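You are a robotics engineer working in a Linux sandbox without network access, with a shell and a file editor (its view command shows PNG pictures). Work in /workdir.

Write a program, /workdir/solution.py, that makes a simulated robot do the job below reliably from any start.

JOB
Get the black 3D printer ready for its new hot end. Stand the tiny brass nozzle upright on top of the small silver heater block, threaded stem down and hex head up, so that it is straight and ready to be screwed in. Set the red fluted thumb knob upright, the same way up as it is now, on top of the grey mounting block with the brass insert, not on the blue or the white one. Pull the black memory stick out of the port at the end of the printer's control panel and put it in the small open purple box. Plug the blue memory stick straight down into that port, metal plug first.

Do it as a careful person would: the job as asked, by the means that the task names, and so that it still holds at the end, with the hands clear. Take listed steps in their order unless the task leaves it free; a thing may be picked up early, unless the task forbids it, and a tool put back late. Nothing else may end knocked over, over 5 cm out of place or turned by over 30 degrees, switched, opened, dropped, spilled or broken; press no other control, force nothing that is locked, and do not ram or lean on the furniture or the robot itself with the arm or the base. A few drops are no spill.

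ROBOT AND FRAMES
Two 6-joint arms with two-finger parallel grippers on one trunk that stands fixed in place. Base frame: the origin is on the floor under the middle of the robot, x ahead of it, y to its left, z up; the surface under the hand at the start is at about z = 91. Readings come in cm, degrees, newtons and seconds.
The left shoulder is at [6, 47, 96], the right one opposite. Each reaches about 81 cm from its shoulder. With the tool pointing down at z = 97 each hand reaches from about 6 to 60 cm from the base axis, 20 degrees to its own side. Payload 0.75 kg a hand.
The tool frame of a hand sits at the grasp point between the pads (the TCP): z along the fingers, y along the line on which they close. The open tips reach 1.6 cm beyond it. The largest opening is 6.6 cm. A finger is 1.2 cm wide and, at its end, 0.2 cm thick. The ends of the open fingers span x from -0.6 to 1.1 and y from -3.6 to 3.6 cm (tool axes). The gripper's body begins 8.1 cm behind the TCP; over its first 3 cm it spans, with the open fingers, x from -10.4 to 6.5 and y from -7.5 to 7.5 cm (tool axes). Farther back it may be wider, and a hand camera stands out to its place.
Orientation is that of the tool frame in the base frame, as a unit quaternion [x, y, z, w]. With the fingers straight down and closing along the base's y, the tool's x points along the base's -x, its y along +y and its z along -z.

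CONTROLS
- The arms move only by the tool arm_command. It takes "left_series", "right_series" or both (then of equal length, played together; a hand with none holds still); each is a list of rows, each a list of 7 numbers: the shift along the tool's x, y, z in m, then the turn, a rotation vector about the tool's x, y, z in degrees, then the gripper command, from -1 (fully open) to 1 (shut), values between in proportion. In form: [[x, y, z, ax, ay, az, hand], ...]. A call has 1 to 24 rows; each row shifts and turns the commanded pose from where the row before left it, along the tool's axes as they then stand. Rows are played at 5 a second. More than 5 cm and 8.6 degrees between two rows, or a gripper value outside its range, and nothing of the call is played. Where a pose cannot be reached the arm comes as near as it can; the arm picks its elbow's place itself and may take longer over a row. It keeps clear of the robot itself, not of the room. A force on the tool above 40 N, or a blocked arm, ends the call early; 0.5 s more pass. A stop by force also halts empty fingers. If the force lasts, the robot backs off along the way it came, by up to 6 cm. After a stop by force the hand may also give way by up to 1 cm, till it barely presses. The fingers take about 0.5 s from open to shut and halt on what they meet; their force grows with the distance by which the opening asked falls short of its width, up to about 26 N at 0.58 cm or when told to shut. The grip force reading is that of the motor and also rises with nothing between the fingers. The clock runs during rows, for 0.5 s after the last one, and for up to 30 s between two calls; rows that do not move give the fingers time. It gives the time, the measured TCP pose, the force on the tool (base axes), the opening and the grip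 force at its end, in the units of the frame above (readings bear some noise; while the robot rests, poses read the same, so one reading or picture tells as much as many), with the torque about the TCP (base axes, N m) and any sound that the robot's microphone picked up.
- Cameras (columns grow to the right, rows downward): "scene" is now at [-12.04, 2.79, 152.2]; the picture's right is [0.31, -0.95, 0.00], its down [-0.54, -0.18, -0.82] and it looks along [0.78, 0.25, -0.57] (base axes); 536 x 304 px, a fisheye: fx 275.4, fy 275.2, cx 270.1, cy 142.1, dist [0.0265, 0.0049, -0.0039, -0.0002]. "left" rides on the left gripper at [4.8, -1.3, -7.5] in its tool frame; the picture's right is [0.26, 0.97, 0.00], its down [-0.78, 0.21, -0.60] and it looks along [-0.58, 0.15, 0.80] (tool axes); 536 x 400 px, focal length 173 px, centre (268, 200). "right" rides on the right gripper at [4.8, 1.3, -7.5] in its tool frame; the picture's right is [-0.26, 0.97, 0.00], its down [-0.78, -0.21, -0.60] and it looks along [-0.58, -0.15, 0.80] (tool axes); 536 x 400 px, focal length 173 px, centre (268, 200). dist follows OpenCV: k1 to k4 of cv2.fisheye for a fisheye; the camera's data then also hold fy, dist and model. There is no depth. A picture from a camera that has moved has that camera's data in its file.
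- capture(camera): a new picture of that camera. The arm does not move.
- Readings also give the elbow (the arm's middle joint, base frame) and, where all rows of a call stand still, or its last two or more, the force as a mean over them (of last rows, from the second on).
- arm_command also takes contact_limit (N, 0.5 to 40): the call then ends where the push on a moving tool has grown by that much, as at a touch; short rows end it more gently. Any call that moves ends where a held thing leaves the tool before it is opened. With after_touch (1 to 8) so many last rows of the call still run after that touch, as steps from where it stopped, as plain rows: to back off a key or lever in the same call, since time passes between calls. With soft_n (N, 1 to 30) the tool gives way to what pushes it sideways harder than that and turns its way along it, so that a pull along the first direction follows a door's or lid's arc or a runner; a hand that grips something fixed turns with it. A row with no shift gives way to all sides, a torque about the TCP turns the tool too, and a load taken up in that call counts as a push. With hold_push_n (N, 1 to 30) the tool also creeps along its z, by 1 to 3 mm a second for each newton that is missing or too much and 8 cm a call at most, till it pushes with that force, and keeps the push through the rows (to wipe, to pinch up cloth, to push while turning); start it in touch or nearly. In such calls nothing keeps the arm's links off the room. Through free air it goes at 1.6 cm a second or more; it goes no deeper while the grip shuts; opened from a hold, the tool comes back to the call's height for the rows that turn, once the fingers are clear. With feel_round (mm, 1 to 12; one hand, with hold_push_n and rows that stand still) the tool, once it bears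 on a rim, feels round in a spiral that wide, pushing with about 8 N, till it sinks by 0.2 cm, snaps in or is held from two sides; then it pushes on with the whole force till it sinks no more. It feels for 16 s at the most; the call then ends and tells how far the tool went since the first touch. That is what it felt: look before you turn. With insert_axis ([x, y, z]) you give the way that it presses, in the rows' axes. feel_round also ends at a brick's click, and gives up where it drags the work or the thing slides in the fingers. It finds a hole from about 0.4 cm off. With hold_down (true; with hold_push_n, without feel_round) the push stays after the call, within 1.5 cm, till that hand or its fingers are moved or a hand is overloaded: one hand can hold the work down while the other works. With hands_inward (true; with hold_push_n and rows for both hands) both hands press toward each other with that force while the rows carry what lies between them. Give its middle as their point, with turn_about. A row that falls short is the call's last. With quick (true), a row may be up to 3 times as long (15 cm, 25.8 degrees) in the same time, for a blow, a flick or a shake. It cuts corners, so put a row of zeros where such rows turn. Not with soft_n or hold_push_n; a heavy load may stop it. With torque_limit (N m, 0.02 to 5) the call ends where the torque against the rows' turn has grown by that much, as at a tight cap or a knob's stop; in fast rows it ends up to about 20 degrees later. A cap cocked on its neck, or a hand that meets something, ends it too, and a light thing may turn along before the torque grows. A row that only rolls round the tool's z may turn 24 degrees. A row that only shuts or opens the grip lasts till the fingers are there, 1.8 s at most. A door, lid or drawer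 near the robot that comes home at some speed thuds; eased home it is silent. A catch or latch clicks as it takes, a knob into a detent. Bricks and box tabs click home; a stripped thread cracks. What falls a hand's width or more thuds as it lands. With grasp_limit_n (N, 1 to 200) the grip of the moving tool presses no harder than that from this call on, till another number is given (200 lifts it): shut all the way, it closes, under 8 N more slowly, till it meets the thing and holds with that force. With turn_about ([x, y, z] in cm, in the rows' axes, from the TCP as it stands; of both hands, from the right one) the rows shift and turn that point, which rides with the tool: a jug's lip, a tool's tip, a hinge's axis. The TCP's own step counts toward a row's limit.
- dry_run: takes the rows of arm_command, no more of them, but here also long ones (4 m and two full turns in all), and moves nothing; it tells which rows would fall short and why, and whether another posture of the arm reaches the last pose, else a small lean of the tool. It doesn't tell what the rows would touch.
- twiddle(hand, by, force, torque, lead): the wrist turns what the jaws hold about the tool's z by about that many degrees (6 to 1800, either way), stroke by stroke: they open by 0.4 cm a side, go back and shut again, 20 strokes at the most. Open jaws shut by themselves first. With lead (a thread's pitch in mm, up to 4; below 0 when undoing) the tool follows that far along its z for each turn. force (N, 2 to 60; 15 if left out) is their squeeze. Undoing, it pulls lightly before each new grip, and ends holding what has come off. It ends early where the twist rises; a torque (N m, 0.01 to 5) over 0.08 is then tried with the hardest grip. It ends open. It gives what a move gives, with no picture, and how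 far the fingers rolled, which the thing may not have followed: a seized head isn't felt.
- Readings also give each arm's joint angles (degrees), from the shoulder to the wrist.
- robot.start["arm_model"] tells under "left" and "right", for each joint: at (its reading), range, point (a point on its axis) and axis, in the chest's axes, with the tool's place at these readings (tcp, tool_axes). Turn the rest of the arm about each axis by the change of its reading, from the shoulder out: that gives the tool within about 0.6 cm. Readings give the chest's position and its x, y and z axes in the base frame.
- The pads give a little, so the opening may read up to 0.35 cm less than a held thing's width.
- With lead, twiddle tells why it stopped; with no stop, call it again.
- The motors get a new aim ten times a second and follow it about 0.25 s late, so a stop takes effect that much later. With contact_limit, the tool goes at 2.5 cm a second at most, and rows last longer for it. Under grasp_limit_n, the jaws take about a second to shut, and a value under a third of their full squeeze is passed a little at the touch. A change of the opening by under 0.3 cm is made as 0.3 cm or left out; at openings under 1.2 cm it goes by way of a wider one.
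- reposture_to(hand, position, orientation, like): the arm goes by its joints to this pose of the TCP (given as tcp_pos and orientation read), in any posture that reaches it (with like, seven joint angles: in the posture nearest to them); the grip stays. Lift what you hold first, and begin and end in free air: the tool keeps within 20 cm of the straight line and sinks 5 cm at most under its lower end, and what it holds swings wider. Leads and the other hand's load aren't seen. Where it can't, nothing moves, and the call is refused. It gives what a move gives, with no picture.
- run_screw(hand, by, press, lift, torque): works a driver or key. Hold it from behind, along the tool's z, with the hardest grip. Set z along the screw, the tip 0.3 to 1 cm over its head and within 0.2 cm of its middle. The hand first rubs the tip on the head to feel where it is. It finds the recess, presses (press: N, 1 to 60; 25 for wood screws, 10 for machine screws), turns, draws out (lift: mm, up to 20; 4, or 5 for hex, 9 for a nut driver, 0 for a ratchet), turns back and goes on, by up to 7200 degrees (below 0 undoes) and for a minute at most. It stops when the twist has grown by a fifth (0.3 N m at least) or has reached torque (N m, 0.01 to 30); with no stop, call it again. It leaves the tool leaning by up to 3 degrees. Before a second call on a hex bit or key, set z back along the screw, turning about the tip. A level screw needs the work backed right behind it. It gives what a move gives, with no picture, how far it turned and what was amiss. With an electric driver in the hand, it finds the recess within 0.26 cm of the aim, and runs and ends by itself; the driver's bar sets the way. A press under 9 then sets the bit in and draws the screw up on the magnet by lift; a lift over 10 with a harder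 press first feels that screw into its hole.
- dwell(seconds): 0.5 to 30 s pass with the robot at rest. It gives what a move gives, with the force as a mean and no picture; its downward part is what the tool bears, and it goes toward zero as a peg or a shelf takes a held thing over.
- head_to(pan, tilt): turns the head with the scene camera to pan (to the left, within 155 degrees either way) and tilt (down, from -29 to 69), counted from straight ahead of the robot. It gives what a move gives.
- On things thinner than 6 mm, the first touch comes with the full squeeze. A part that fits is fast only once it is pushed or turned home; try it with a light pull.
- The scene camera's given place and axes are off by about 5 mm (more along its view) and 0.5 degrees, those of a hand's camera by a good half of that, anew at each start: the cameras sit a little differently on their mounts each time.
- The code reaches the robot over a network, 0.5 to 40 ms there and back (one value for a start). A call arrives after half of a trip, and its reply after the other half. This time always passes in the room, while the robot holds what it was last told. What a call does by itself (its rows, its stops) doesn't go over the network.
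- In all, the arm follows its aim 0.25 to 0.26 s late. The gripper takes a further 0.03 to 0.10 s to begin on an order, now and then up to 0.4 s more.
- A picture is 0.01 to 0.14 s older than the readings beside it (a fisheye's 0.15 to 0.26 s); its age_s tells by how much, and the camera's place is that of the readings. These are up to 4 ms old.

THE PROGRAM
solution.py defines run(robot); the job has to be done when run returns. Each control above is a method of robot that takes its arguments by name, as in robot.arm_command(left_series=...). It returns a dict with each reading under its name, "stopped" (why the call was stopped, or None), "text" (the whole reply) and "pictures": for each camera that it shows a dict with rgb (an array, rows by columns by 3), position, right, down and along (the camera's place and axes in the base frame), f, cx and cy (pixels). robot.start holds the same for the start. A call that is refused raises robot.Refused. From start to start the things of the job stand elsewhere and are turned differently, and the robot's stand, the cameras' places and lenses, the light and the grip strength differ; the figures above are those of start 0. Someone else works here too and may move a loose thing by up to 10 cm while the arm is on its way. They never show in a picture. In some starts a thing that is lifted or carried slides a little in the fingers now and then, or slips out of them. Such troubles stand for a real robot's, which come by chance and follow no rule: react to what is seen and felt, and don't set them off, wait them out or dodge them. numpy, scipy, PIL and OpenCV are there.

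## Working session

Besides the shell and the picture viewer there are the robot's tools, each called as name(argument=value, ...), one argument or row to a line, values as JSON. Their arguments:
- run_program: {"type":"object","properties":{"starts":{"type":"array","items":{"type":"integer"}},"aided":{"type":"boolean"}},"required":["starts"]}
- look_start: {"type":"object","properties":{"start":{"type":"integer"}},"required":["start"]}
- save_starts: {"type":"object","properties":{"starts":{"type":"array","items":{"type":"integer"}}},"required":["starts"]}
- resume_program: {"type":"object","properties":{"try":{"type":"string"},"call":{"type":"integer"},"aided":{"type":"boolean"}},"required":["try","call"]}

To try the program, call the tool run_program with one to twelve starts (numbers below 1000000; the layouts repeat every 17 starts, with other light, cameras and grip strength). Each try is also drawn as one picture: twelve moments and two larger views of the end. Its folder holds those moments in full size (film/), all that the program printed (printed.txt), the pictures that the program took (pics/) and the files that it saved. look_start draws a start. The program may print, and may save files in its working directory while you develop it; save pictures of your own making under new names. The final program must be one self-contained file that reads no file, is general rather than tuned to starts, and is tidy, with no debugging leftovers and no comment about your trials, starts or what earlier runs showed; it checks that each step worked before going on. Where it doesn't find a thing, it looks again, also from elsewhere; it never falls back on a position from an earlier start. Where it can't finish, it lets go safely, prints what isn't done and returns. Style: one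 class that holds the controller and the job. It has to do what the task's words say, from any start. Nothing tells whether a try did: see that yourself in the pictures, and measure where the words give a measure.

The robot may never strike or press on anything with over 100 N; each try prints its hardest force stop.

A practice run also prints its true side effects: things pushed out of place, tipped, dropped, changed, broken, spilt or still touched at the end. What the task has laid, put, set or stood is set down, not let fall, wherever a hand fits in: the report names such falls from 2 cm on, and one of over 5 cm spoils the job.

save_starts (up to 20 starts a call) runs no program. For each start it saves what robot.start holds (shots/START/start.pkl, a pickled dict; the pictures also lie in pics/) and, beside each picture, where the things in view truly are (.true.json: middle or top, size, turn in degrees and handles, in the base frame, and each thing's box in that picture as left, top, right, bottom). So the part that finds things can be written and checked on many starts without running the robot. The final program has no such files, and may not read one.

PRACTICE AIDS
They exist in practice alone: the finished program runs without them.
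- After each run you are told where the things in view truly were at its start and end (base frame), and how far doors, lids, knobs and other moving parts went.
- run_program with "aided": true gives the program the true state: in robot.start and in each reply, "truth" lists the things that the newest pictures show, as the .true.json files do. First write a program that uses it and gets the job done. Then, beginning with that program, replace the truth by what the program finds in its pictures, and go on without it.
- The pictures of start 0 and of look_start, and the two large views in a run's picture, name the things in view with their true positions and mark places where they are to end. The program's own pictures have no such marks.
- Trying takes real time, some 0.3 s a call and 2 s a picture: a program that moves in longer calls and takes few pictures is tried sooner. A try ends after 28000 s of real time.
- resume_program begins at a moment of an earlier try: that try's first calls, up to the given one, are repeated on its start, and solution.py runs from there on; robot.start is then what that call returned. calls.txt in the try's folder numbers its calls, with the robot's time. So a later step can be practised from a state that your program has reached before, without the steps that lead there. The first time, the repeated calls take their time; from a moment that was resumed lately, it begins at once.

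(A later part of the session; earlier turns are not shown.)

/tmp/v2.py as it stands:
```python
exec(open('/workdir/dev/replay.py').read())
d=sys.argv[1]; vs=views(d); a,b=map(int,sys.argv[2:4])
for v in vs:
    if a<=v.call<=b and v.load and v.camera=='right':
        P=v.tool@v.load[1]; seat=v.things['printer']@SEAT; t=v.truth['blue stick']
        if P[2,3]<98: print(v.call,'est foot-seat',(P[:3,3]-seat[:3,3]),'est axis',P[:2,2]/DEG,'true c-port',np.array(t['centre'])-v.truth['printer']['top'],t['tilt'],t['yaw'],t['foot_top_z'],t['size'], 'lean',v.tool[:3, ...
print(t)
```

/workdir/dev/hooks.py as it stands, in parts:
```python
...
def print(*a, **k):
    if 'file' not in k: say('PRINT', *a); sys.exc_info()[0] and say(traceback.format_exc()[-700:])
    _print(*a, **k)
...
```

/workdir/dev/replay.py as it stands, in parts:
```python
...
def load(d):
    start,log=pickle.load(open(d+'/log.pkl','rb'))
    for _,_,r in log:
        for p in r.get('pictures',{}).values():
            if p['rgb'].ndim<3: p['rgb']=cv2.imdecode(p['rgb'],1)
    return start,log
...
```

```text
truly, at the start (base frame, cm): brass nozzle middle [35.6, 5.9, 92.0], turned 160.0 degrees; heater block middle [43.9, -0.3, 91.5], turned -98.0 degrees; red fluted knob middle [45.6, 6.7, 92.0], turned -146.0 degrees; grey mounting block middle [58.8, 3.3, 92.0], turned -104.0 degrees; black memory stick middle [46.0, -9.6, 99.1], turned -180.0 degrees; purple project box middle [37.5, -8.0, 92.3], turned -163.0 degrees; blue memory stick middle [45.4, 22.1, 91.4], turned 70.0 degrees; printer one stick port top [46.0, -9.6, 96.5], turned 180.0 degrees; printer one front right levelling wheel middle [48.2, -25.3, 98.0], turned to 0.0 degrees (shut -180.0, open 180.0); printer one mode dial middle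 [63.0, -7.2, 95.5], turned to -0.0 degrees (shut 0.0, open 240.0); printer one print head middle [61.1, -36.9, 122.7], slid to 0.0 (shut -13.0, open 14.0)
truly, at the end (base frame, cm): brass nozzle middle [44.0, -0.2, 93.1], turned -167.0 degrees; heater block middle [43.9, -0.3, 91.5], turned -98.0 degrees; red fluted knob middle [58.8, 3.3, 94.0], turned -143.0 degrees; grey mounting block middle [58.8, 3.3, 92.0], turned -104.0 degrees; black memory stick middle [37.9, -8.8, 91.8], turned -65.0 degrees; purple project box middle [37.5, -8.0, 92.3], turned -163.0 degrees; blue memory stick middle [46.1, -9.6, 99.1], turned -180.0 degrees; printer one stick port top [46.0, -9.6, 96.5], turned 180.0 degrees; printer two power button middle [18.3, -72.1, 102.8], slid to -0.0 (shut 0.0, open 0.2); printer one back right levelling wheel middle [48.2, -50.7, 98.0], turned to 0.0 degrees (shut -180.0, open 180.0); printer one front right levelling wheel middle [48.2, -25.3, 98.0], turned to 0.0 degrees (shut -180.0, open 180.0); printer two mode dial middle [3.5, -72.7, 104.0], turned to -0.0 degrees (shut 0.0, open 240.0); printer two start button middle [-2.0, -72.6, 103.2], slid to -0.0 (shut 0.0, open 0.2); blank memory stick middle [58.0, 42.0, 93.6], turned 90.0 degrees; printer one bed middle [61.0, -38.0, 100.1], slid to 0.0 (shut -9.0, open 7.0); printer one print head middle [61.1, -36.9, 122.7], slid to 0.0 (shut -13.0, open 14.0)
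truly, parts that move: printer one front right levelling wheel turns from -180 (shut) to 180 (open) degrees: 0 at the start, 0 to 0 on the way, 0 at the end; printer one mode dial turns from 0 (shut) to 240 (open) degrees: -0 at the start, -0 to -0 on the way, -0 at the end; printer one print head slides from -130 (shut) to 140 (open) mm: 0 at the start, 0 to 0 on the way, 0 at the end; printer two power button slides from 0 (shut) to 2 (open) mm: -0 at the start, -0 to -0 on the way, -0 at the end; printer one back right levelling wheel turns from -180 (shut) to 180 (open) degrees: 0 at the start, 0 to 0 on the way, 0 at the end; printer one bed slides from -90 (shut) to 70 (open) mm: 0 at the start, 0 to 0 on the way, 0 at the end; printer two mode dial turns from 0 (shut) to 240 (open) degrees: -0 at the start, -0 to -0 on the way, -0 at the end; printer two start button slides from 0 (shut) to 2 (open) mm: -0 at the start, -0 to -0 on the way, -0 at the end
Trouble: the plug does not go into the port.
Trouble: the plug does not go into the port.
The printer is ready.
calls 512 pics 106 clock 738 real 1137 cpu 60

start 21: the program ran to its end; ended at 365 s after 241 calls; force stops 0; side effects: none; picture: runs/014_start21/film.png
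truly, at the start (base frame, cm): heater block middle [41.8, 9.5, 91.5], turned 21.0 degrees; red fluted knob middle [38.3, 25.0, 92.0], turned 64.0 degrees; grey mounting block middle [56.8, 18.3, 92.0], turned 166.0 degrees; black memory stick middle [46.0, -9.6, 99.1], turned -180.0 degrees; purple project box middle [34.5, 3.3, 92.3], turned 118.0 degrees; blue memory stick middle [45.4, 22.1, 91.4], turned 70.0 degrees; printer one stick port top [46.0, -9.6, 96.5], turned 180.0 degrees; printer one back right levelling wheel middle [48.2, -50.7, 98.0], turned to 0.0 degrees (shut -180.0, open 180.0); printer two power button middle [18.3, -72.1, 102.8], slid to -0.0 (shut 0.0, open 0.2); printer one print head middle [61.1, -36.9, 122.7], slid to 0.0 (shut -13.0, open 14.0); printer one front right levelling wheel middle [48.2, -25.3, 98.0], turned to 0.0 degrees (shut -180.0, open 180.0); printer one bed middle [61.0, -38.0, 100.1], slid to 0.0 (shut -9.0, open 7.0); printer one gantry middle [67.9, -39.0, 123.1], slid to 16.0 (shut 0.0, open 36.0); printer two start button middle [-2.0, -72.6, 103.2], slid to -0.0 (shut 0.0, open 0.2); blank memory stick middle [58.0, 42.0, 93.6], turned 90.0 degrees
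truly, at the end (base frame, cm): heater block middle [41.8, 9.5, 91.5], turned 21.0 degrees; red fluted knob middle [57.0, 18.2, 94.0], turned 77.0 degrees; grey mounting block middle [56.8, 18.3, 92.0], turned 166.0 degrees; black memory stick middle [34.3, 3.7, 92.3], turned 117.0 degrees; purple project box middle [34.5, 3.3, 92.3], turned 118.0 degrees; blue memory stick middle [46.2, -9.5, 99.1], turned -179.0 degrees; printer one stick port top [46.0, -9.6, 96.5], turned 180.0 degrees; printer two power button middle [18.3, -72.1, 102.8], slid to -0.0 (shut 0.0, open 0.2); printer one back right levelling wheel middle [48.2, -50.7, 98.0], turned to 0.0 degrees (shut -180.0, open 180.0); printer one front right levelling wheel middle [48.2, -25.3, 98.0], turned to 0.0 degrees (shut -180.0, open 180.0); printer two mode dial middle [3.5, -72.7, 104.0], turned to -0.0 degrees (shut 0.0, open 240.0); printer two start button middle [-2.0, -72.6, 103.2], slid to -0.0 (shut 0.0, open 0.2); blank memory stick middle [58.0, 42.0, 93.6], turned 90.0 degrees; printer two stop button middle [-6.0, -71.8, 102.6], slid to -0.0 (shut 0.0, open 0.2); printer one bed middle [61.0, -38.0, 100.1], slid to 0.0 (shut -9.0, open 7.0); printer one print head middle [61.1, -36.9, 122.7], slid to 0.0 (shut -13.0, open 14.0)
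truly, parts that move: printer one back right levelling wheel turns from -180 (shut) to 180 (open) degrees: 0 at the start, 0 to 0 on the way, 0 at the end; printer two power button slides from 0 (shut) to 2 (open) mm: -0 at the start, -0 to -0 on the way, -0 at the end; printer one print head slides from -130 (shut) to 140 (open) mm: 0 at the start, 0 to 0 on the way, 0 at the end; printer one front right levelling wheel turns from -180 (shut) to 180 (open) degrees: 0 at the start, 0 to 0 on the way, 0 at the end; printer one bed slides from -90 (shut) to 70 (open) mm: 0 at the start, 0 to 0 on the way, 0 at the end; printer one gantry slides from 0 (shut) to 360 (open) mm: 160 at the start, 160 to 160 on the way, 160 at the end; printer two start button slides from 0 (shut) to 2 (open) mm: -0 at the start, -0 to -0 on the way, -0 at the end; printer two stop button slides from 0 (shut) to 2 (open) mm: -0 at the start, -0 to -0 on the way, -0 at the end
Trouble: the fingers missed the black stick.
The printer is ready.
calls 241 pics 54 clock 365 real 565 cpu 37

start 22: the program ran to its end; ended at 252 s after 149 calls; force stops 0; side effects: none; picture: runs/014_start22/film.png
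truly, at the start (base frame, cm): brass nozzle middle [36.0, -14.8, 92.0], turned -170.0 degrees; heater block middle [65.9, -27.0, 91.5], turned -36.0 degrees; red fluted knob middle [40.5, -5.3, 92.0], turned 122.0 degrees; grey mounting block middle [64.0, -11.1, 92.0], turned -99.0 degrees; black memory stick middle [51.0, -34.6, 99.1], turned -180.0 degrees; purple project box middle [39.4, -34.7, 92.3], turned 54.0 degrees; blue memory stick middle [50.4, -2.9, 91.4], turned 70.0 degrees; printer one stick port top [51.0, -34.6, 96.5], turned 180.0 degrees; printer one front right levelling wheel middle [53.2, -50.3, 98.0], turned to 0.0 degrees (shut -180.0, open 180.0); orange gearbox gear middle [63.0, 50.0, 91.6], turned 90.0 degrees; blue gearbox gear middle [63.0, 58.0, 91.6], turned 90.0 degrees
truly, at the end (base frame, cm): heater block middle [65.9, -27.0, 91.5], turned -36.0 degrees; red fluted knob middle [64.1, -11.0, 94.0], turned 101.0 degrees; grey mounting block middle [64.0, -11.1, 92.0], turned -99.0 degrees; black memory stick middle [39.2, -34.9, 92.3], turned -128.0 degrees; purple project box middle [39.4, -34.7, 92.3], turned 54.0 degrees; blue memory stick middle [51.2, -34.6, 99.1], turned 180.0 degrees; printer one stick port top [51.0, -34.6, 96.5], turned 180.0 degrees; printer one front right levelling wheel middle [53.2, -50.3, 98.0], turned to 0.0 degrees (shut -180.0, open 180.0)
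truly, parts that move: printer one front right levelling wheel turns from -180 (shut) to 180 (open) degrees: 0 at the start, 0 to 0 on the way, 0 at the end; printer one mode dial turns from 0 (shut) to 240 (open) degrees: -0 at the start, -0 to -0 on the way, -0 at the end; printer one bed slides from -90 (shut) to 70 (open) mm: 0 at the start, 0 to 0 on the way, 0 at the end; printer one print head slides from -130 (shut) to 140 (open) mm: 0 at the start, 0 to 0 on the way, 0 at the end; printer one stop button slides from 0 (shut) to 2 (open) mm: -0 at the start, -0 to -0 on the way, -0 at the end; printer one start button slides from 0 (shut) to 2 (open) mm: -0 at the start, -0 to -0 on the way, -0 at the end; printer one front left levelling wheel turns from -180 (shut) to 180 (open) degrees: 0 at the start, 0 to 0 on the way, 0 at the end; printer one power button slides from 0 (shut) to 2 (open) mm: -0 at the start, -0 to -0 on the way, -0 at the end
The printer is ready.
calls 149 pics 39 clock 252 real 387 cpu 27

start 23: the program ran to its end; ended at 319 s after 189 calls; force stops 0; side effects: none; picture: runs/014_start23/film.png
truly, at the start (base frame, cm): brass nozzle middle [32.6, 6.4, 92.0], turned 61.0 degrees; heater block middle [50.4, -2.3, 91.5], turned 85.0 degrees; red fluted knob middle [33.5, 16.0, 92.0], turned 48.0 degrees; grey mounting block middle [63.3, 23.1, 92.0], turned 65.0 degrees; black memory stick middle [46.0, -9.6, 99.1], turned -180.0 degrees; purple project box middle [33.4, -10.8, 92.3], turned -161.0 degrees; blue memory stick middle [45.4, 22.1, 91.4], turned 70.0 degrees; printer one stick port top [46.0, -9.6, 96.5], turned 180.0 degrees; printer one front right levelling wheel middle [48.2, -25.3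, 98.0], turned to 0.0 degrees (shut -180.0, open 180.0); printer one mode dial middle [63.0, -7.2, 95.5], turned to -0.0 degrees (shut 0.0, open 240.0); printer one print head middle [61.1, -36.9, 122.7], slid to 0.0 (shut -13.0, open 14.0)
truly, at the end (base frame, cm): brass nozzle middle [50.4, -2.2, 93.1], turned 70.0 degrees; heater block middle [50.4, -2.3, 91.5], turned 84.0 degrees; red fluted knob middle [63.2, 23.2, 94.0], turned 63.0 degrees; grey mounting block middle [63.4, 23.3, 92.0], turned 65.0 degrees; black memory stick middle [33.8, -10.5, 92.3], turned 24.0 degrees; purple project box middle [33.4, -10.8, 92.3], turned -161.0 degrees; blue memory stick middle [46.2, -9.5, 99.1], turned -178.0 degrees; printer one stick port top [46.0, -9.6, 96.5], turned 180.0 degrees; printer two power button middle [18.3, -72.1, 102.8], slid to -0.0 (shut 0.0, open 0.2); printer one back right levelling wheel middle [48.2, -50.7, 98.0], turned to 0.0 degrees (shut -180.0, open 180.0); printer one front right levelling wheel middle [48.2, -25.3, 98.0], turned to 0.0 degrees (shut -180.0, open 180.0); printer two mode dial middle [3.5, -72.7, 104.0], turned to -0.0 degrees (shut 0.0, open 240.0); printer two start button middle [-2.0, -72.6, 103.2], slid to -0.0 (shut 0.0, open 0.2); printer two stop button middle [-6.0, -71.8, 102.6], slid to -0.0 (shut 0.0, open 0.2); blank memory stick middle [58.0, 42.0, 93.6], turned 90.0 degrees; printer one bed middle [61.0, -38.0, 100.1], slid to 0.0 (shut -9.0, open 7.0)
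truly, parts that move: printer one front right levelling wheel turns from -180 (shut) to 180 (open) degrees: 0 at the start, 0 to 0 on the way, 0 at the end; printer one mode dial turns from 0 (shut) to 240 (open) degrees: -0 at the start, -0 to -0 on the way, -0 at the end; printer one print head slides from -130 (shut) to 140 (open) mm: 0 at the start, 0 to 0 on the way, 0 at the end; printer one back right levelling wheel turns from -180 (shut) to 180 (open) degrees: 0 at the start, 0 to 0 on the way, 0 at the end; printer one bed slides from -90 (shut) to 70 (open) mm: 0 at the start, 0 to 0 on the way, 0 at the end; printer two power button slides from 0 (shut) to 2 (open) mm: -0 at the start, -0 to -0 on the way, -0 at the end; printer two mode dial turns from 0 (shut) to 240 (open) degrees: -0 at the start, -0 to -0 on the way, -0 at the end; printer two start button slides from 0 (shut) to 2 (open) mm: -0 at the start, -0 to -0 on the way, -0 at the end
The printer is ready.
calls 189 pics 48 clock 319 real 494 cpu 38

start 24: the program ran to its end; ended at 314 s after 190 calls; force stops 0; side effects: none; picture: runs/014_start24/film.png
truly, at the start (base frame, cm): heater block middle [55.7, 8.5, 91.5], turned -149.0 degrees; red fluted knob middle [43.7, 27.2, 92.0], turned -85.0 degrees; grey mounting block middle [61.0, 16.1, 92.0], turned -140.0 degrees; black memory stick middle [46.0, -9.6, 99.1], turned -180.0 degrees; purple project box middle [32.3, -2.1, 92.3], turned -134.0 degrees; blue memory stick middle [45.4, 22.1, 91.4], turned 70.0 degrees; printer one stick port top [46.0, -9.6, 96.5], turned 180.0 degrees; printer one front right levelling wheel middle [48.2, -25.3, 98.0], turned to 0.0 degrees (shut -180.0, open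 180.0); printer one mode dial middle [63.0, -7.2, 95.5], turned to -0.0 degrees (shut 0.0, open 240.0); blank memory stick middle [58.0, 42.0, 93.6], turned 90.0 degrees; printer one print head middle [61.1, -36.9, 122.7], slid to 0.0 (shut -13.0, open 14.0)
truly, at the end (base frame, cm): brass nozzle middle [55.8, 8.4, 93.1], turned 94.0 degrees; heater block middle [55.7, 8.5, 91.5], turned -149.0 degrees; red fluted knob middle [61.2, 16.1, 94.0], turned -75.0 degrees; grey mounting block middle [61.0, 16.1, 92.0], turned -140.0 degrees; black memory stick middle [32.2, -1.8, 92.3], turned 35.0 degrees; purple project box middle [32.3, -2.1, 92.3], turned -134.0 degrees; blue memory stick middle [46.1, -9.5, 99.1], turned -174.0 degrees; printer one stick port top [46.0, -9.6, 96.5], turned 180.0 degrees; printer two power button middle [18.3, -72.1, 102.8], slid to -0.0 (shut 0.0, open 0.2); printer one back right levelling wheel middle [48.2, -50.7, 98.0], turned to 0.0 degrees (shut -180.0, open 180.0); printer one front right levelling wheel middle [48.2, -25.3, 98.0], turned to 0.0 degrees (shut -180.0, open 180.0); printer two mode dial middle [3.5, -72.7, 104.0], turned to -0.0 degrees (shut 0.0, open 240.0); printer two start button middle [-2.0, -72.6, 103.2], slid to -0.0 (shut 0.0, open 0.2); blank memory stick middle [58.0, 42.0, 93.6], turned 90.0 degrees; printer two stop button middle [-6.0, -71.8, 102.6], slid to -0.0 (shut 0.0, open 0.2); printer one bed middle [61.0, -38.0, 100.1], slid to 0.0 (shut -9.0, open 7.0)
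truly, parts that move: printer one front right levelling wheel turns from -180 (shut) to 180 (open) degrees: 0 at the start, 0 to 0 on the way, 0 at the end; printer one mode dial turns from 0 (shut) to 240 (open) degrees: -0 at the start, -0 to -0 on the way, -0 at the end; printer one print head slides from -130 (shut) to 140 (open) mm: 0 at the start, 0 to 0 on the way, 0 at the end; printer two power button slides from 0 (shut) to 2 (open) mm: -0 at the start, -0 to -0 on the way, -0 at the end; printer two mode dial turns from 0 (shut) to 240 (open) degrees: -0 at the start, -0 to -0 on the way, -0 at the end; printer two start button slides from 0 (shut) to 2 (open) mm: -0 at the start, -0 to -0 on the way, -0 at the end; printer two stop button slides from 0 (shut) to 2 (open) mm: -0 at the start, -0 to -0 on the way, -0 at the end; printer one bed slides from -90 (shut) to 70 (open) mm: 0 at the start, 0 to 0 on the way, 0 at the end
The printer is ready.
calls 190 pics 45 clock 314 real 490 cpu 35

start 27: the program ran to its end; ended at 256 s after 153 calls; force stops 0; side effects: none; picture: runs/014_start27/film.png
truly, at the start (base frame, cm): heater block middle [46.3, -2.9, 91.5], turned -11.0 degrees; red fluted knob middle [31.3, -17.5, 92.0], turned 142.0 degrees; grey mounting block middle [62.9, -15.7, 92.0], turned -31.0 degrees; black memory stick middle [46.0, -29.6, 99.1], turned -180.0 degrees; purple project box middle [32.2, -37.3, 92.3], turned 176.0 degrees; blue memory stick middle [45.4, 2.1, 91.4], turned 70.0 degrees; printer one stick port top [46.0, -29.6, 96.5], turned -180.0 degrees; printer one front right levelling wheel middle [48.2, -45.3, 98.0], turned to 0.0 degrees (shut -180.0, open 180.0); orange gearbox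 gear middle [58.0, 55.0, 91.6], turned 90.0 degrees; blue gearbox gear middle [58.0, 63.0, 91.6], turned 90.0 degrees; ball bearing middle [58.0, 30.0, 91.3], turned 90.0 degrees; printer one mode dial middle [63.0, -27.1, 95.5], turned to -0.0 degrees (shut 0.0, open 240.0); printer one print head middle [61.1, -56.8, 122.7], slid to 0.0 (shut -13.0, open 14.0); blank memory stick middle [58.0, 22.0, 93.6], turned 90.0 degrees
truly, at the end (base frame, cm): brass nozzle middle [46.4, -2.8, 93.1], turned -22.0 degrees; heater block middle [46.3, -2.9, 91.5], turned -11.0 degrees; red fluted knob middle [63.1, -15.6, 94.0], turned 119.0 degrees; grey mounting block middle [62.9, -15.7, 92.0], turned -31.0 degrees; black memory stick middle [32.4, -37.4, 92.3], turned -10.0 degrees; purple project box middle [32.3, -37.3, 92.3], turned 176.0 degrees; blue memory stick middle [46.1, -29.5, 99.1], turned -180.0 degrees; printer one stick port top [46.0, -29.6, 96.5], turned -180.0 degrees; printer one front right levelling wheel middle [48.2, -45.3, 98.0], turned to 0.0 degrees (shut -180.0, open 180.0); printer one stop button middle [53.5, -26.3, 94.1], slid to -0.0 (shut 0.0, open 0.2); printer one back right levelling wheel middle [48.2, -70.7, 98.0], turned to 0.0 degrees (shut -180.0, open 180.0); printer one start button middle [57.5, -27.1, 94.7], slid to -0.0 (shut 0.0, open 0.2); orange gearbox gear middle [58.0, 55.0, 91.6], turned 90.0 degrees; printer one bed middle [61.0, -58.0, 100.1], slid to 0.0 (shut -9.0, open 7.0); printer one print head middle [61.1, -56.8, 122.7], slid to 0.0 (shut -13.0, open 14.0)
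truly, parts that move: printer one front right levelling wheel turns from -180 (shut) to 180 (open) degrees: 0 at the start, 0 to 0 on the way, 0 at the end; printer one mode dial turns from 0 (shut) to 240 (open) degrees: -0 at the start, -0 to -0 on the way, -0 at the end; printer one print head slides from -130 (shut) to 140 (open) mm: 0 at the start, 0 to 0 on the way, 0 at the end; printer one bed slides from -90 (shut) to 70 (open) mm: 0 at the start, 0 to 0 on the way, 0 at the end; printer one gantry slides from 0 (shut) to 360 (open) mm: 160 at the start, 160 to 160 on the way, 160 at the end; printer one stop button slides from 0 (shut) to 2 (open) mm: -0 at the start, -0 to -0 on the way, -0 at the end; printer one start button slides from 0 (shut) to 2 (open) mm: -0 at the start, -0 to -0 on the way, -0 at the end; printer one power button slides from 0 (shut) to 2 (open) mm: -0 at the start, -0 to -0 on the way, -0 at the end
The printer is ready.
calls 153 pics 38 clock 256 real 386 cpu 24

start 28: the program ran to its end; ended at 854 s after 385 calls; force stops 0; side effects: none; picture: runs/014_start28/film.png
truly, at the start (base frame, cm): heater block middle [60.7, -16.7, 91.5], turned 11.0 degrees; red fluted knob middle [57.5, 5.8, 92.0], turned 129.0 degrees; grey mounting block middle [64.4, -6.7, 92.0], turned 130.0 degrees; black memory stick middle [51.0, -24.6, 99.1], turned -180.0 degrees; purple project box middle [38.2, -32.4, 92.3], turned 82.0 degrees; blue memory stick middle [50.4, 7.1, 91.4], turned 70.0 degrees; printer one stick port top [51.0, -24.6, 96.5], turned -180.0 degrees; printer one front right levelling wheel middle [53.2, -40.3, 98.0], turned to 0.0 degrees (shut -180.0, open 180.0); ball bearing middle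 [63.0, 35.0, 91.3], turned 90.0 degrees; orange gearbox gear middle [63.0, 60.0, 91.6], turned 90.0 degrees
truly, at the end (base frame, cm): heater block middle [60.7, -16.7, 91.5], turned 11.0 degrees; red fluted knob middle [64.3, -6.7, 94.0], turned 130.0 degrees; grey mounting block middle [64.4, -6.7, 92.0], turned 130.0 degrees; black memory stick middle [38.3, -32.1, 92.3], turned -86.0 degrees; purple project box middle [38.2, -32.4, 92.3], turned 82.0 degrees; blue memory stick middle [51.2, -24.5, 99.1], turned -179.0 degrees; printer one stick port top [51.0, -24.6, 96.5], turned -180.0 degrees; printer one front right levelling wheel middle [53.2, -40.3, 98.0], turned to 0.0 degrees (shut -180.0, open 180.0); printer one back right levelling wheel middle [53.2, -65.7, 98.0], turned to 0.0 degrees (shut -180.0, open 180.0)
truly, parts that move: printer one front right levelling wheel turns from -180 (shut) to 180 (open) degrees: 0 at the start, 0 to 0 on the way, 0 at the end; printer one mode dial turns from 0 (shut) to 240 (open) degrees: -0 at the start, -0 to -0 on the way, -0 at the end; printer one bed slides from -90 (shut) to 70 (open) mm: 0 at the start, 0 to 0 on the way, 0 at the end; printer one print head slides from -130 (shut) to 140 (open) mm: 0 at the start, 0 to 0 on the way, 0 at the end; printer one stop button slides from 0 (shut) to 2 (open) mm: -0 at the start, -0 to -0 on the way, -0 at the end; printer one start button slides from 0 (shut) to 2 (open) mm: -0 at the start, -0 to -0 on the way, -0 at the end; printer one power button slides from 0 (shut) to 2 (open) mm: -0 at the start, -0 to -0 on the way, -0 at the end; printer one back right levelling wheel turns from -180 (shut) to 180 (open) degrees: 0 at the start, 0 to 0 on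 the way, 0 at the end
The printer is ready.
calls 385 pics 111 clock 854 real 1135 cpu 102

start 29: the program ran to its end; ended at 328 s after 195 calls; force stops 0; side effects: none; picture: runs/014_start29/film.png
truly, at the start (base frame, cm): heater block middle [59.6, 16.7, 91.5], turned 87.0 degrees; red fluted knob middle [32.5, 21.4, 92.0], turned -15.0 degrees; grey mounting block middle [53.4, 21.7, 92.0], turned -143.0 degrees; black memory stick middle [46.0, -9.6, 99.1], turned -180.0 degrees; purple project box middle [32.9, -10.2, 92.3], turned -106.0 degrees; blue memory stick middle [45.4, 22.1, 91.4], turned 70.0 degrees; printer one stick port top [46.0, -9.6, 96.5], turned 180.0 degrees; printer one back right levelling wheel middle [48.2, -50.7, 98.0], turned to 0.0 degrees (shut -180.0, open 180.0); printer two power button middle [18.3, -72.1, 102.8], slid to -0.0 (shut 0.0, open 0.2); printer one front right levelling wheel middle [48.2, -25.3, 98.0], turned to 0.0 degrees (shut -180.0, open 180.0); printer one print head middle [61.1, -36.9, 122.7], slid to 0.0 (shut -13.0, open 14.0); printer one bed middle [61.0, -38.0, 100.1], slid to 0.0 (shut -9.0, open 7.0); printer one gantry middle [67.9, -39.0, 123.1], slid to 16.0 (shut 0.0, open 36.0); blank memory stick middle [58.0, 42.0, 93.6], turned 90.0 degrees; printer two start button middle [-2.0, -72.6, 103.2], slid to -0.0 (shut 0.0, open 0.2)
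truly, at the end (base frame, cm): brass nozzle middle [59.4, 16.7, 93.1], turned 149.0 degrees; heater block middle [59.5, 16.7, 91.5], turned 86.0 degrees; red fluted knob middle [53.5, 21.8, 94.0], turned 77.0 degrees; grey mounting block middle [53.5, 21.7, 92.0], turned -143.0 degrees; black memory stick middle [32.7, -10.4, 92.3], turned -108.0 degrees; purple project box middle [32.9, -10.2, 92.3], turned -106.0 degrees; blue memory stick middle [46.1, -9.6, 99.1], turned -178.0 degrees; printer one stick port top [46.0, -9.6, 96.5], turned 180.0 degrees; printer two power button middle [18.3, -72.1, 102.8], slid to -0.0 (shut 0.0, open 0.2); printer one back right levelling wheel middle [48.2, -50.7, 98.0], turned to 0.0 degrees (shut -180.0, open 180.0); printer one front right levelling wheel middle [48.2, -25.3, 98.0], turned to 0.0 degrees (shut -180.0, open 180.0); printer two mode dial middle [3.5, -72.7, 104.0], turned to -0.0 degrees (shut 0.0, open 240.0); printer two start button middle [-2.0, -72.6, 103.2], slid to -0.0 (shut 0.0, open 0.2); blank memory stick middle [58.0, 42.0, 93.6], turned 90.0 degrees; printer two stop button middle [-6.0, -71.8, 102.6], slid to -0.0 (shut 0.0, open 0.2); printer one bed middle [61.0, -38.0, 100.1], slid to 0.0 (shut -9.0, open 7.0)
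truly, parts that move: printer one back right levelling wheel turns from -180 (shut) to 180 (open) degrees: 0 at the start, 0 to 0 on the way, 0 at the end; printer two power button slides from 0 (shut) to 2 (open) mm: -0 at the start, -0 to -0 on the way, -0 at the end; printer one front right levelling wheel turns from -180 (shut) to 180 (open) degrees: 0 at the start, 0 to 0 on the way, 0 at the end; printer one print head slides from -130 (shut) to 140 (open) mm: 0 at the start, 0 to 0 on the way, 0 at the end; printer one bed slides from -90 (shut) to 70 (open) mm: 0 at the start, 0 to 0 on the way, 0 at the end; printer one gantry slides from 0 (shut) to 360 (open) mm: 160 at the start, 160 to 160 on the way, 160 at the end; printer two start button slides from 0 (shut) to 2 (open) mm: -0 at the start, -0 to -0 on the way, -0 at the end; printer two stop button slides from 0 (shut) to 2 (open) mm: -0 at the start, -0 to -0 on the way, -0 at the end
The printer is ready.
calls 195 pics 48 clock 328 real 497 cpu 36

start 30: the program ran to its end; ended at 726 s after 506 calls; force stops 0; side effects: none; picture: runs/014_start30/film.png
truly, at the start (base frame, cm): brass nozzle middle [34.3, 7.3, 92.0], turned -30.0 degrees; heater block middle [42.1, 12.7, 91.5], turned -132.0 degrees; red fluted knob middle [52.7, 15.8, 92.0], turned 8.0 degrees; grey mounting block middle [59.9, 4.2, 92.0], turned 49.0 degrees; black memory stick middle [46.0, -9.6, 99.1], turned -180.0 degrees; purple project box middle [33.4, -10.1, 92.3], turned 65.0 degrees; blue memory stick middle [45.4, 22.1, 91.4], turned 70.0 degrees; printer one stick port top [46.0, -9.6, 96.5], turned 180.0 degrees; printer one back right levelling wheel middle [48.2, -50.7,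 98.0], turned to 0.0 degrees (shut -180.0, open 180.0); printer two power button middle [18.3, -72.1, 102.8], slid to -0.0 (shut 0.0, open 0.2); printer one print head middle [61.1, -36.9, 122.7], slid to 0.0 (shut -13.0, open 14.0); printer one front right levelling wheel middle [48.2, -25.3, 98.0], turned to 0.0 degrees (shut -180.0, open 180.0); printer one bed middle [61.0, -38.0, 100.1], slid to 0.0 (shut -9.0, open 7.0); printer one gantry middle [67.9, -39.0, 123.1], slid to 16.0 (shut 0.0, open 36.0); printer two start button middle [-2.0, -72.6, 103.2], slid to -0.0 (shut 0.0, open 0.2)
truly, at the end (base frame, cm): red fluted knob middle [60.2, 4.1, 94.0], turned -24.0 degrees; grey mounting block middle [59.9, 4.2, 92.0], turned 49.0 degrees; black memory stick middle [33.4, -10.0, 92.3], turned 66.0 degrees; purple project box middle [33.4, -10.1, 92.3], turned 65.0 degrees; blue memory stick middle [46.2, -9.5, 99.1], turned -177.0 degrees; printer one stick port top [46.0, -9.6, 96.5], turned 180.0 degrees; printer two power button middle [18.3, -72.1, 102.8], slid to -0.0 (shut 0.0, open 0.2); printer one back right levelling wheel middle [48.2, -50.7, 98.0], turned to 0.0 degrees (shut -180.0, open 180.0); printer one front right levelling wheel middle [48.2, -25.3, 98.0], turned to 0.0 degrees (shut -180.0, open 180.0); printer two mode dial middle [3.5, -72.7, 104.0], turned to -0.0 degrees (shut 0.0, open 240.0); printer two start button middle [-2.0, -72.6, 103.2], slid to -0.0 (shut 0.0, open 0.2); blank memory stick middle [58.0, 42.0, 93.6], turned 90.0 degrees; printer two stop button middle [-6.0, -71.8, 102.6], slid to -0.0 (shut 0.0, open 0.2); printer one bed middle [61.0, -38.0, 100.1], slid to 0.0 (shut -9.0, open 7.0); printer one print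 head middle [61.1, -36.9, 122.7], slid to 0.0 (shut -13.0, open 14.0)
truly, parts that move: printer one back right levelling wheel turns from -180 (shut) to 180 (open) degrees: 0 at the start, 0 to 0 on the way, 0 at the end; printer two power button slides from 0 (shut) to 2 (open) mm: -0 at the start, -0 to -0 on the way, -0 at the end; printer one print head slides from -130 (shut) to 140 (open) mm: 0 at the start, 0 to 0 on the way, 0 at the end; printer one front right levelling wheel turns from -180 (shut) to 180 (open) degrees: 0 at the start, 0 to 0 on the way, 0 at the end; printer one bed slides from -90 (shut) to 70 (open) mm: 0 at the start, 0 to 0 on the way, 0 at the end; printer one gantry slides from 0 (shut) to 360 (open) mm: 160 at the start, 160 to 160 on the way, 160 at the end; printer two start button slides from 0 (shut) to 2 (open) mm: -0 at the start, -0 to -0 on the way, -0 at the end; printer two stop button slides from 0 (shut) to 2 (open) mm: -0 at the start, -0 to -0 on the way, -0 at the end
Trouble: the plug does not go into the port.
Trouble: the plug does not go into the port.
The printer is ready.
calls 506 pics 105 clock 726 real 1090 cpu 64
```

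```bash
cd /workdir
mkdir -p dev/bak1; cp dev/src/* dev/bak1/; cat > dev/sum.py <<'E'
import sys,glob,pickle,re,numpy as np
for d in sorted(sum([glob.glob('/workdir/runs/'+a+'*') for a in sys.argv[1:]],[])):
    L=open(d+'/log.txt').read(); S=pickle.load(open(d+'/state.pkl','rb')); T=S[-1]['truth']
    if 'printer' not in T: print(d[14:],'unaided', L.count('==== pull')-1); continue
    c=lambda a,b,k='centre':(np.array(T[a]['centre'])-T[b][k]).round(1).tolist() if a in T and b in T else None
    print(d[14:],'noz',c('nozzle','heater'),T['nozzle']['tilt'],'knob',c('knob','grey block'),T['knob']['tilt'],'black',c('black stick','box'),T['black stick']['tilt'],'blue',c('blue stick','printer','top'),T['blue stick']['tilt'],T['blue stick']['yaw'],'rim',L.count('==== pull')-1,'trouble',L.count('PRINT Trouble'))
E
python3 dev/sum.py 014
```

```text
014_start17 noz [0.3, 0.3, 1.6] 0 knob [0.0, 0.1, 2.0] 0 black [0.5, -0.1, 0.0] 90 blue [0.1, 0.1, 2.6] 2 -175.0 rim 1 trouble 0
014_start18 noz [0.1, -0.1, 1.6] 0 knob [0.1, -0.1, 2.0] 0 black [0.2, 0.0, 0.0] 90 blue [0.2, 0.1, 2.6] 3 -178.0 rim 2 trouble 0
014_start19 noz [0.0, 0.0, 1.6] 0 knob [0.3, 0.1, 2.0] 0 black [0.1, 0.0, 0.0] 90 blue [0.1, 0.1, 2.6] 2 -172.0 rim 0 trouble 0
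014_start20 noz [0.1, 0.1, 1.6] 0 knob [0.0, 0.0, 2.0] 0 black [0.4, -0.8, -0.5] 90 blue [0.1, 0.0, 2.6] 1 -180.0 rim 17 trouble 2
014_start21 noz [-0.1, 0.0, 1.6] 0 knob [0.2, -0.1, 2.0] 0 black [-0.2, 0.4, 0.0] 90 blue [0.2, 0.1, 2.6] 5 -179.0 rim 4 trouble 1
014_start22 noz [0.1, -0.1, 1.6] 0 knob [0.1, 0.1, 2.0] 0 black [-0.2, -0.2, 0.0] 90 blue [0.2, 0.0, 2.6] 2 180.0 rim 0 trouble 0
014_start23 noz [0.0, 0.1, 1.6] 0 knob [-0.2, -0.1, 2.0] 0 black [0.4, 0.3, 0.0] 90 blue [0.2, 0.1, 2.6] 4 -178.0 rim 1 trouble 0
014_start24 noz [0.1, -0.1, 1.6] 0 knob [0.2, 0.0, 2.0] 0 black [-0.1, 0.3, 0.0] 90 blue [0.1, 0.1, 2.6] 2 -174.0 rim 2 trouble 0
014_start27 noz [0.1, 0.1, 1.6] 0 knob [0.2, 0.1, 2.0] 0 black [0.1, -0.1, 0.0] 90 blue [0.1, 0.1, 2.6] 2 -180.0 rim 0 trouble 0
014_start28 noz [0.0, 0.2, 1.6] 0 knob [-0.1, 0.0, 2.0] 0 black [0.1, 0.3, 0.0] 90 blue [0.2, 0.1, 2.6] 2 -179.0 rim 1 trouble 0
014_start29 noz [-0.1, 0.0, 1.6] 0 knob [0.0, 0.1, 2.0] 0 black [-0.2, -0.2, 0.0] 90 blue [0.1, 0.0, 2.6] 2 -178.0 rim 2 trouble 0
014_start30 noz [-0.1, 0.0, 1.6] 0 knob [0.3, -0.1, 2.0] 0 black [0.0, 0.1, 0.0] 90 blue [0.2, 0.1, 2.6] 5 -177.0 rim 16 trouble 2
```

```bash
cd /workdir; python3 /tmp/v2.py runs/014_start20 100 600 | cut -c1-125 | sed -E 's/ +/ /g' | awk 'NR<=9 || /c-port \[[^]]* 2\.[0-9]\]/'; python3 /tmp/v2.py runs/014_start30 100 600 | cut -c1-125 | sed -E 's/ +/ /g' | awk 'NR<=9 || /c-port \[[^]]* 2\.[0-9]\]/'
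```

```text
143 est foot-seat [0.34 0.17 1.05] est axis [-1.19 0.17] true c-port [0.3 0.2 3.6] 2 -179.0 [97.5, 102.8] [1.8, 0.9, 5.2] le
161 est foot-seat [0.18 0.15 1.07] est axis [-0.17 0.32] true c-port [0.3 0.2 3.6] 2 -179.0 [97.5, 102.7] [1.8, 0.9, 5.2] le
179 est foot-seat [-0.06 -0.02 1.03] est axis [0.62 0.25] true c-port [0.1 0. 3.6] 2 -179.0 [97.5, 102.7] [1.8, 0.9, 5.2] l
195 est foot-seat [-0.04 0.04 1.05] est axis [ 0.09 -0.26] true c-port [0.1 0. 3.6] 4 -179.0 [97.4, 102.7] [1.8, 0.9, 5.2]
210 est foot-seat [0.04 0.07 1.07] est axis [ 0.23 -0.1 ] true c-port [0.2 0.1 3.6] 3 -179.0 [97.4, 102.7] [1.8, 0.9, 5.2] le
224 est foot-seat [-0.08 0.08 1.06] est axis [ 0.42 -0.23] true c-port [0.1 0. 3.6] 5 -179.0 [97.4, 102.7] [1.8, 0.9, 5.2]
243 est foot-seat [0.01 0.13 1.31] est axis [ 0.05 -0.71] true c-port [0.3 0.1 3.6] 4 -179.0 [97.4, 102.7] [1.8, 0.9, 5.2] le
258 est foot-seat [-0.2 0.04 1.19] est axis [ 0.04 -0.1 ] true c-port [0. 0. 3.6] 4 -179.0 [97.4, 102.7] [1.8, 0.9, 5.2]
273 est foot-seat [0.05 0.02 1.19] est axis [-1.09 -0.02] true c-port [0.3 0. 3.6] 5 -178.0 [97.4, 102.8] [1.8, 0.9, 5.2] le
494 est foot-seat [ 0.17 -0.07 0.12] est axis [0.49 0.72] true c-port [0. 0. 2.6] 1 180.0 [96.5, 101.7] [1.8, 0.9, 5.2] le
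137 est foot-seat [-0.05 -0.05 1.08] est axis [0.48 0.45] true c-port [ 0.1 -0.1 3.6] 2 -179.0 [97.5, 102.7] [1.8, 0.9, 5.2
154 est foot-seat [-0.12 -0.03 1.09] est axis [-0.03 0.18] true c-port [0. 0. 3.6] 3 -179.0 [97.4, 102.7] [1.8, 0.9, 5.2]
172 est foot-seat [-0.14 0.14 1.16] est axis [0.44 0.35] true c-port [0.1 0.2 3.6] 3 -179.0 [97.5, 102.8] [1.8, 0.9, 5.2] l
189 est foot-seat [-0.14 0.11 1.12] est axis [0.14 0.35] true c-port [0.1 0.1 3.6] 4 -179.0 [97.4, 102.7] [1.8, 0.9, 5.2] l
205 est foot-seat [-0.16 0.1 1.12] est axis [ 0.39 -0.13] true c-port [0.1 0.1 3.6] 4 -179.0 [97.4, 102.7] [1.8, 0.9, 5.2]
222 est foot-seat [-0.16 0.1 1.12] est axis [ 0.19 -0.13] true c-port [0.1 0.1 3.6] 5 -178.0 [97.4, 102.7] [1.8, 0.9, 5.2]
237 est foot-seat [-0.14 -0.08 1.13] est axis [ 0.16 -0.06] true c-port [0.1 0. 3.6] 5 -178.0 [97.4, 102.7] [1.8, 0.9, 5.2]
255 est foot-seat [-0.18 0.04 1.13] est axis [-0.45 -0.2 ] true c-port [0. 0.1 3.6] 5 -178.0 [97.4, 102.7] [1.8, 0.9, 5.2]
271 est foot-seat [0.14 0. 1.13] est axis [-0.72 -0.58] true c-port [0.3 0. 3.6] 5 -178.0 [97.4, 102.8] [1.8, 0.9, 5.2] le
482 est foot-seat [-0.07 0.01 0.2 ] est axis [1.07 1.41] true c-port [0.2 0.1 2.6] 4 180.0 [96.5, 101.8] [1.8, 0.9, 5.2] le
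```

```bash
cd /workdir; wc -l dev/src/*; ls runs | tail -20
```

```text
   13 dev/src/00_head.py
  210 dev/src/10_geometry.py
  145 dev/src/20_shapes.py
  250 dev/src/30_vision.py
  100 dev/src/35_bundle.py
  179 dev/src/40_reach.py
  252 dev/src/50_see.py
  159 dev/src/60_move.py
  249 dev/src/70_handle.py
  244 dev/src/80_job.py
    4 dev/src/90_main.py
 1805 total
010_start5
010_start8
011_start26
011_start8
012_start0
012_start5
012_start8
013_start8
014_start17
014_start18
014_start19
014_start20
014_start21
014_start22
014_start23
014_start24
014_start27
014_start28
014_start29
014_start30
```

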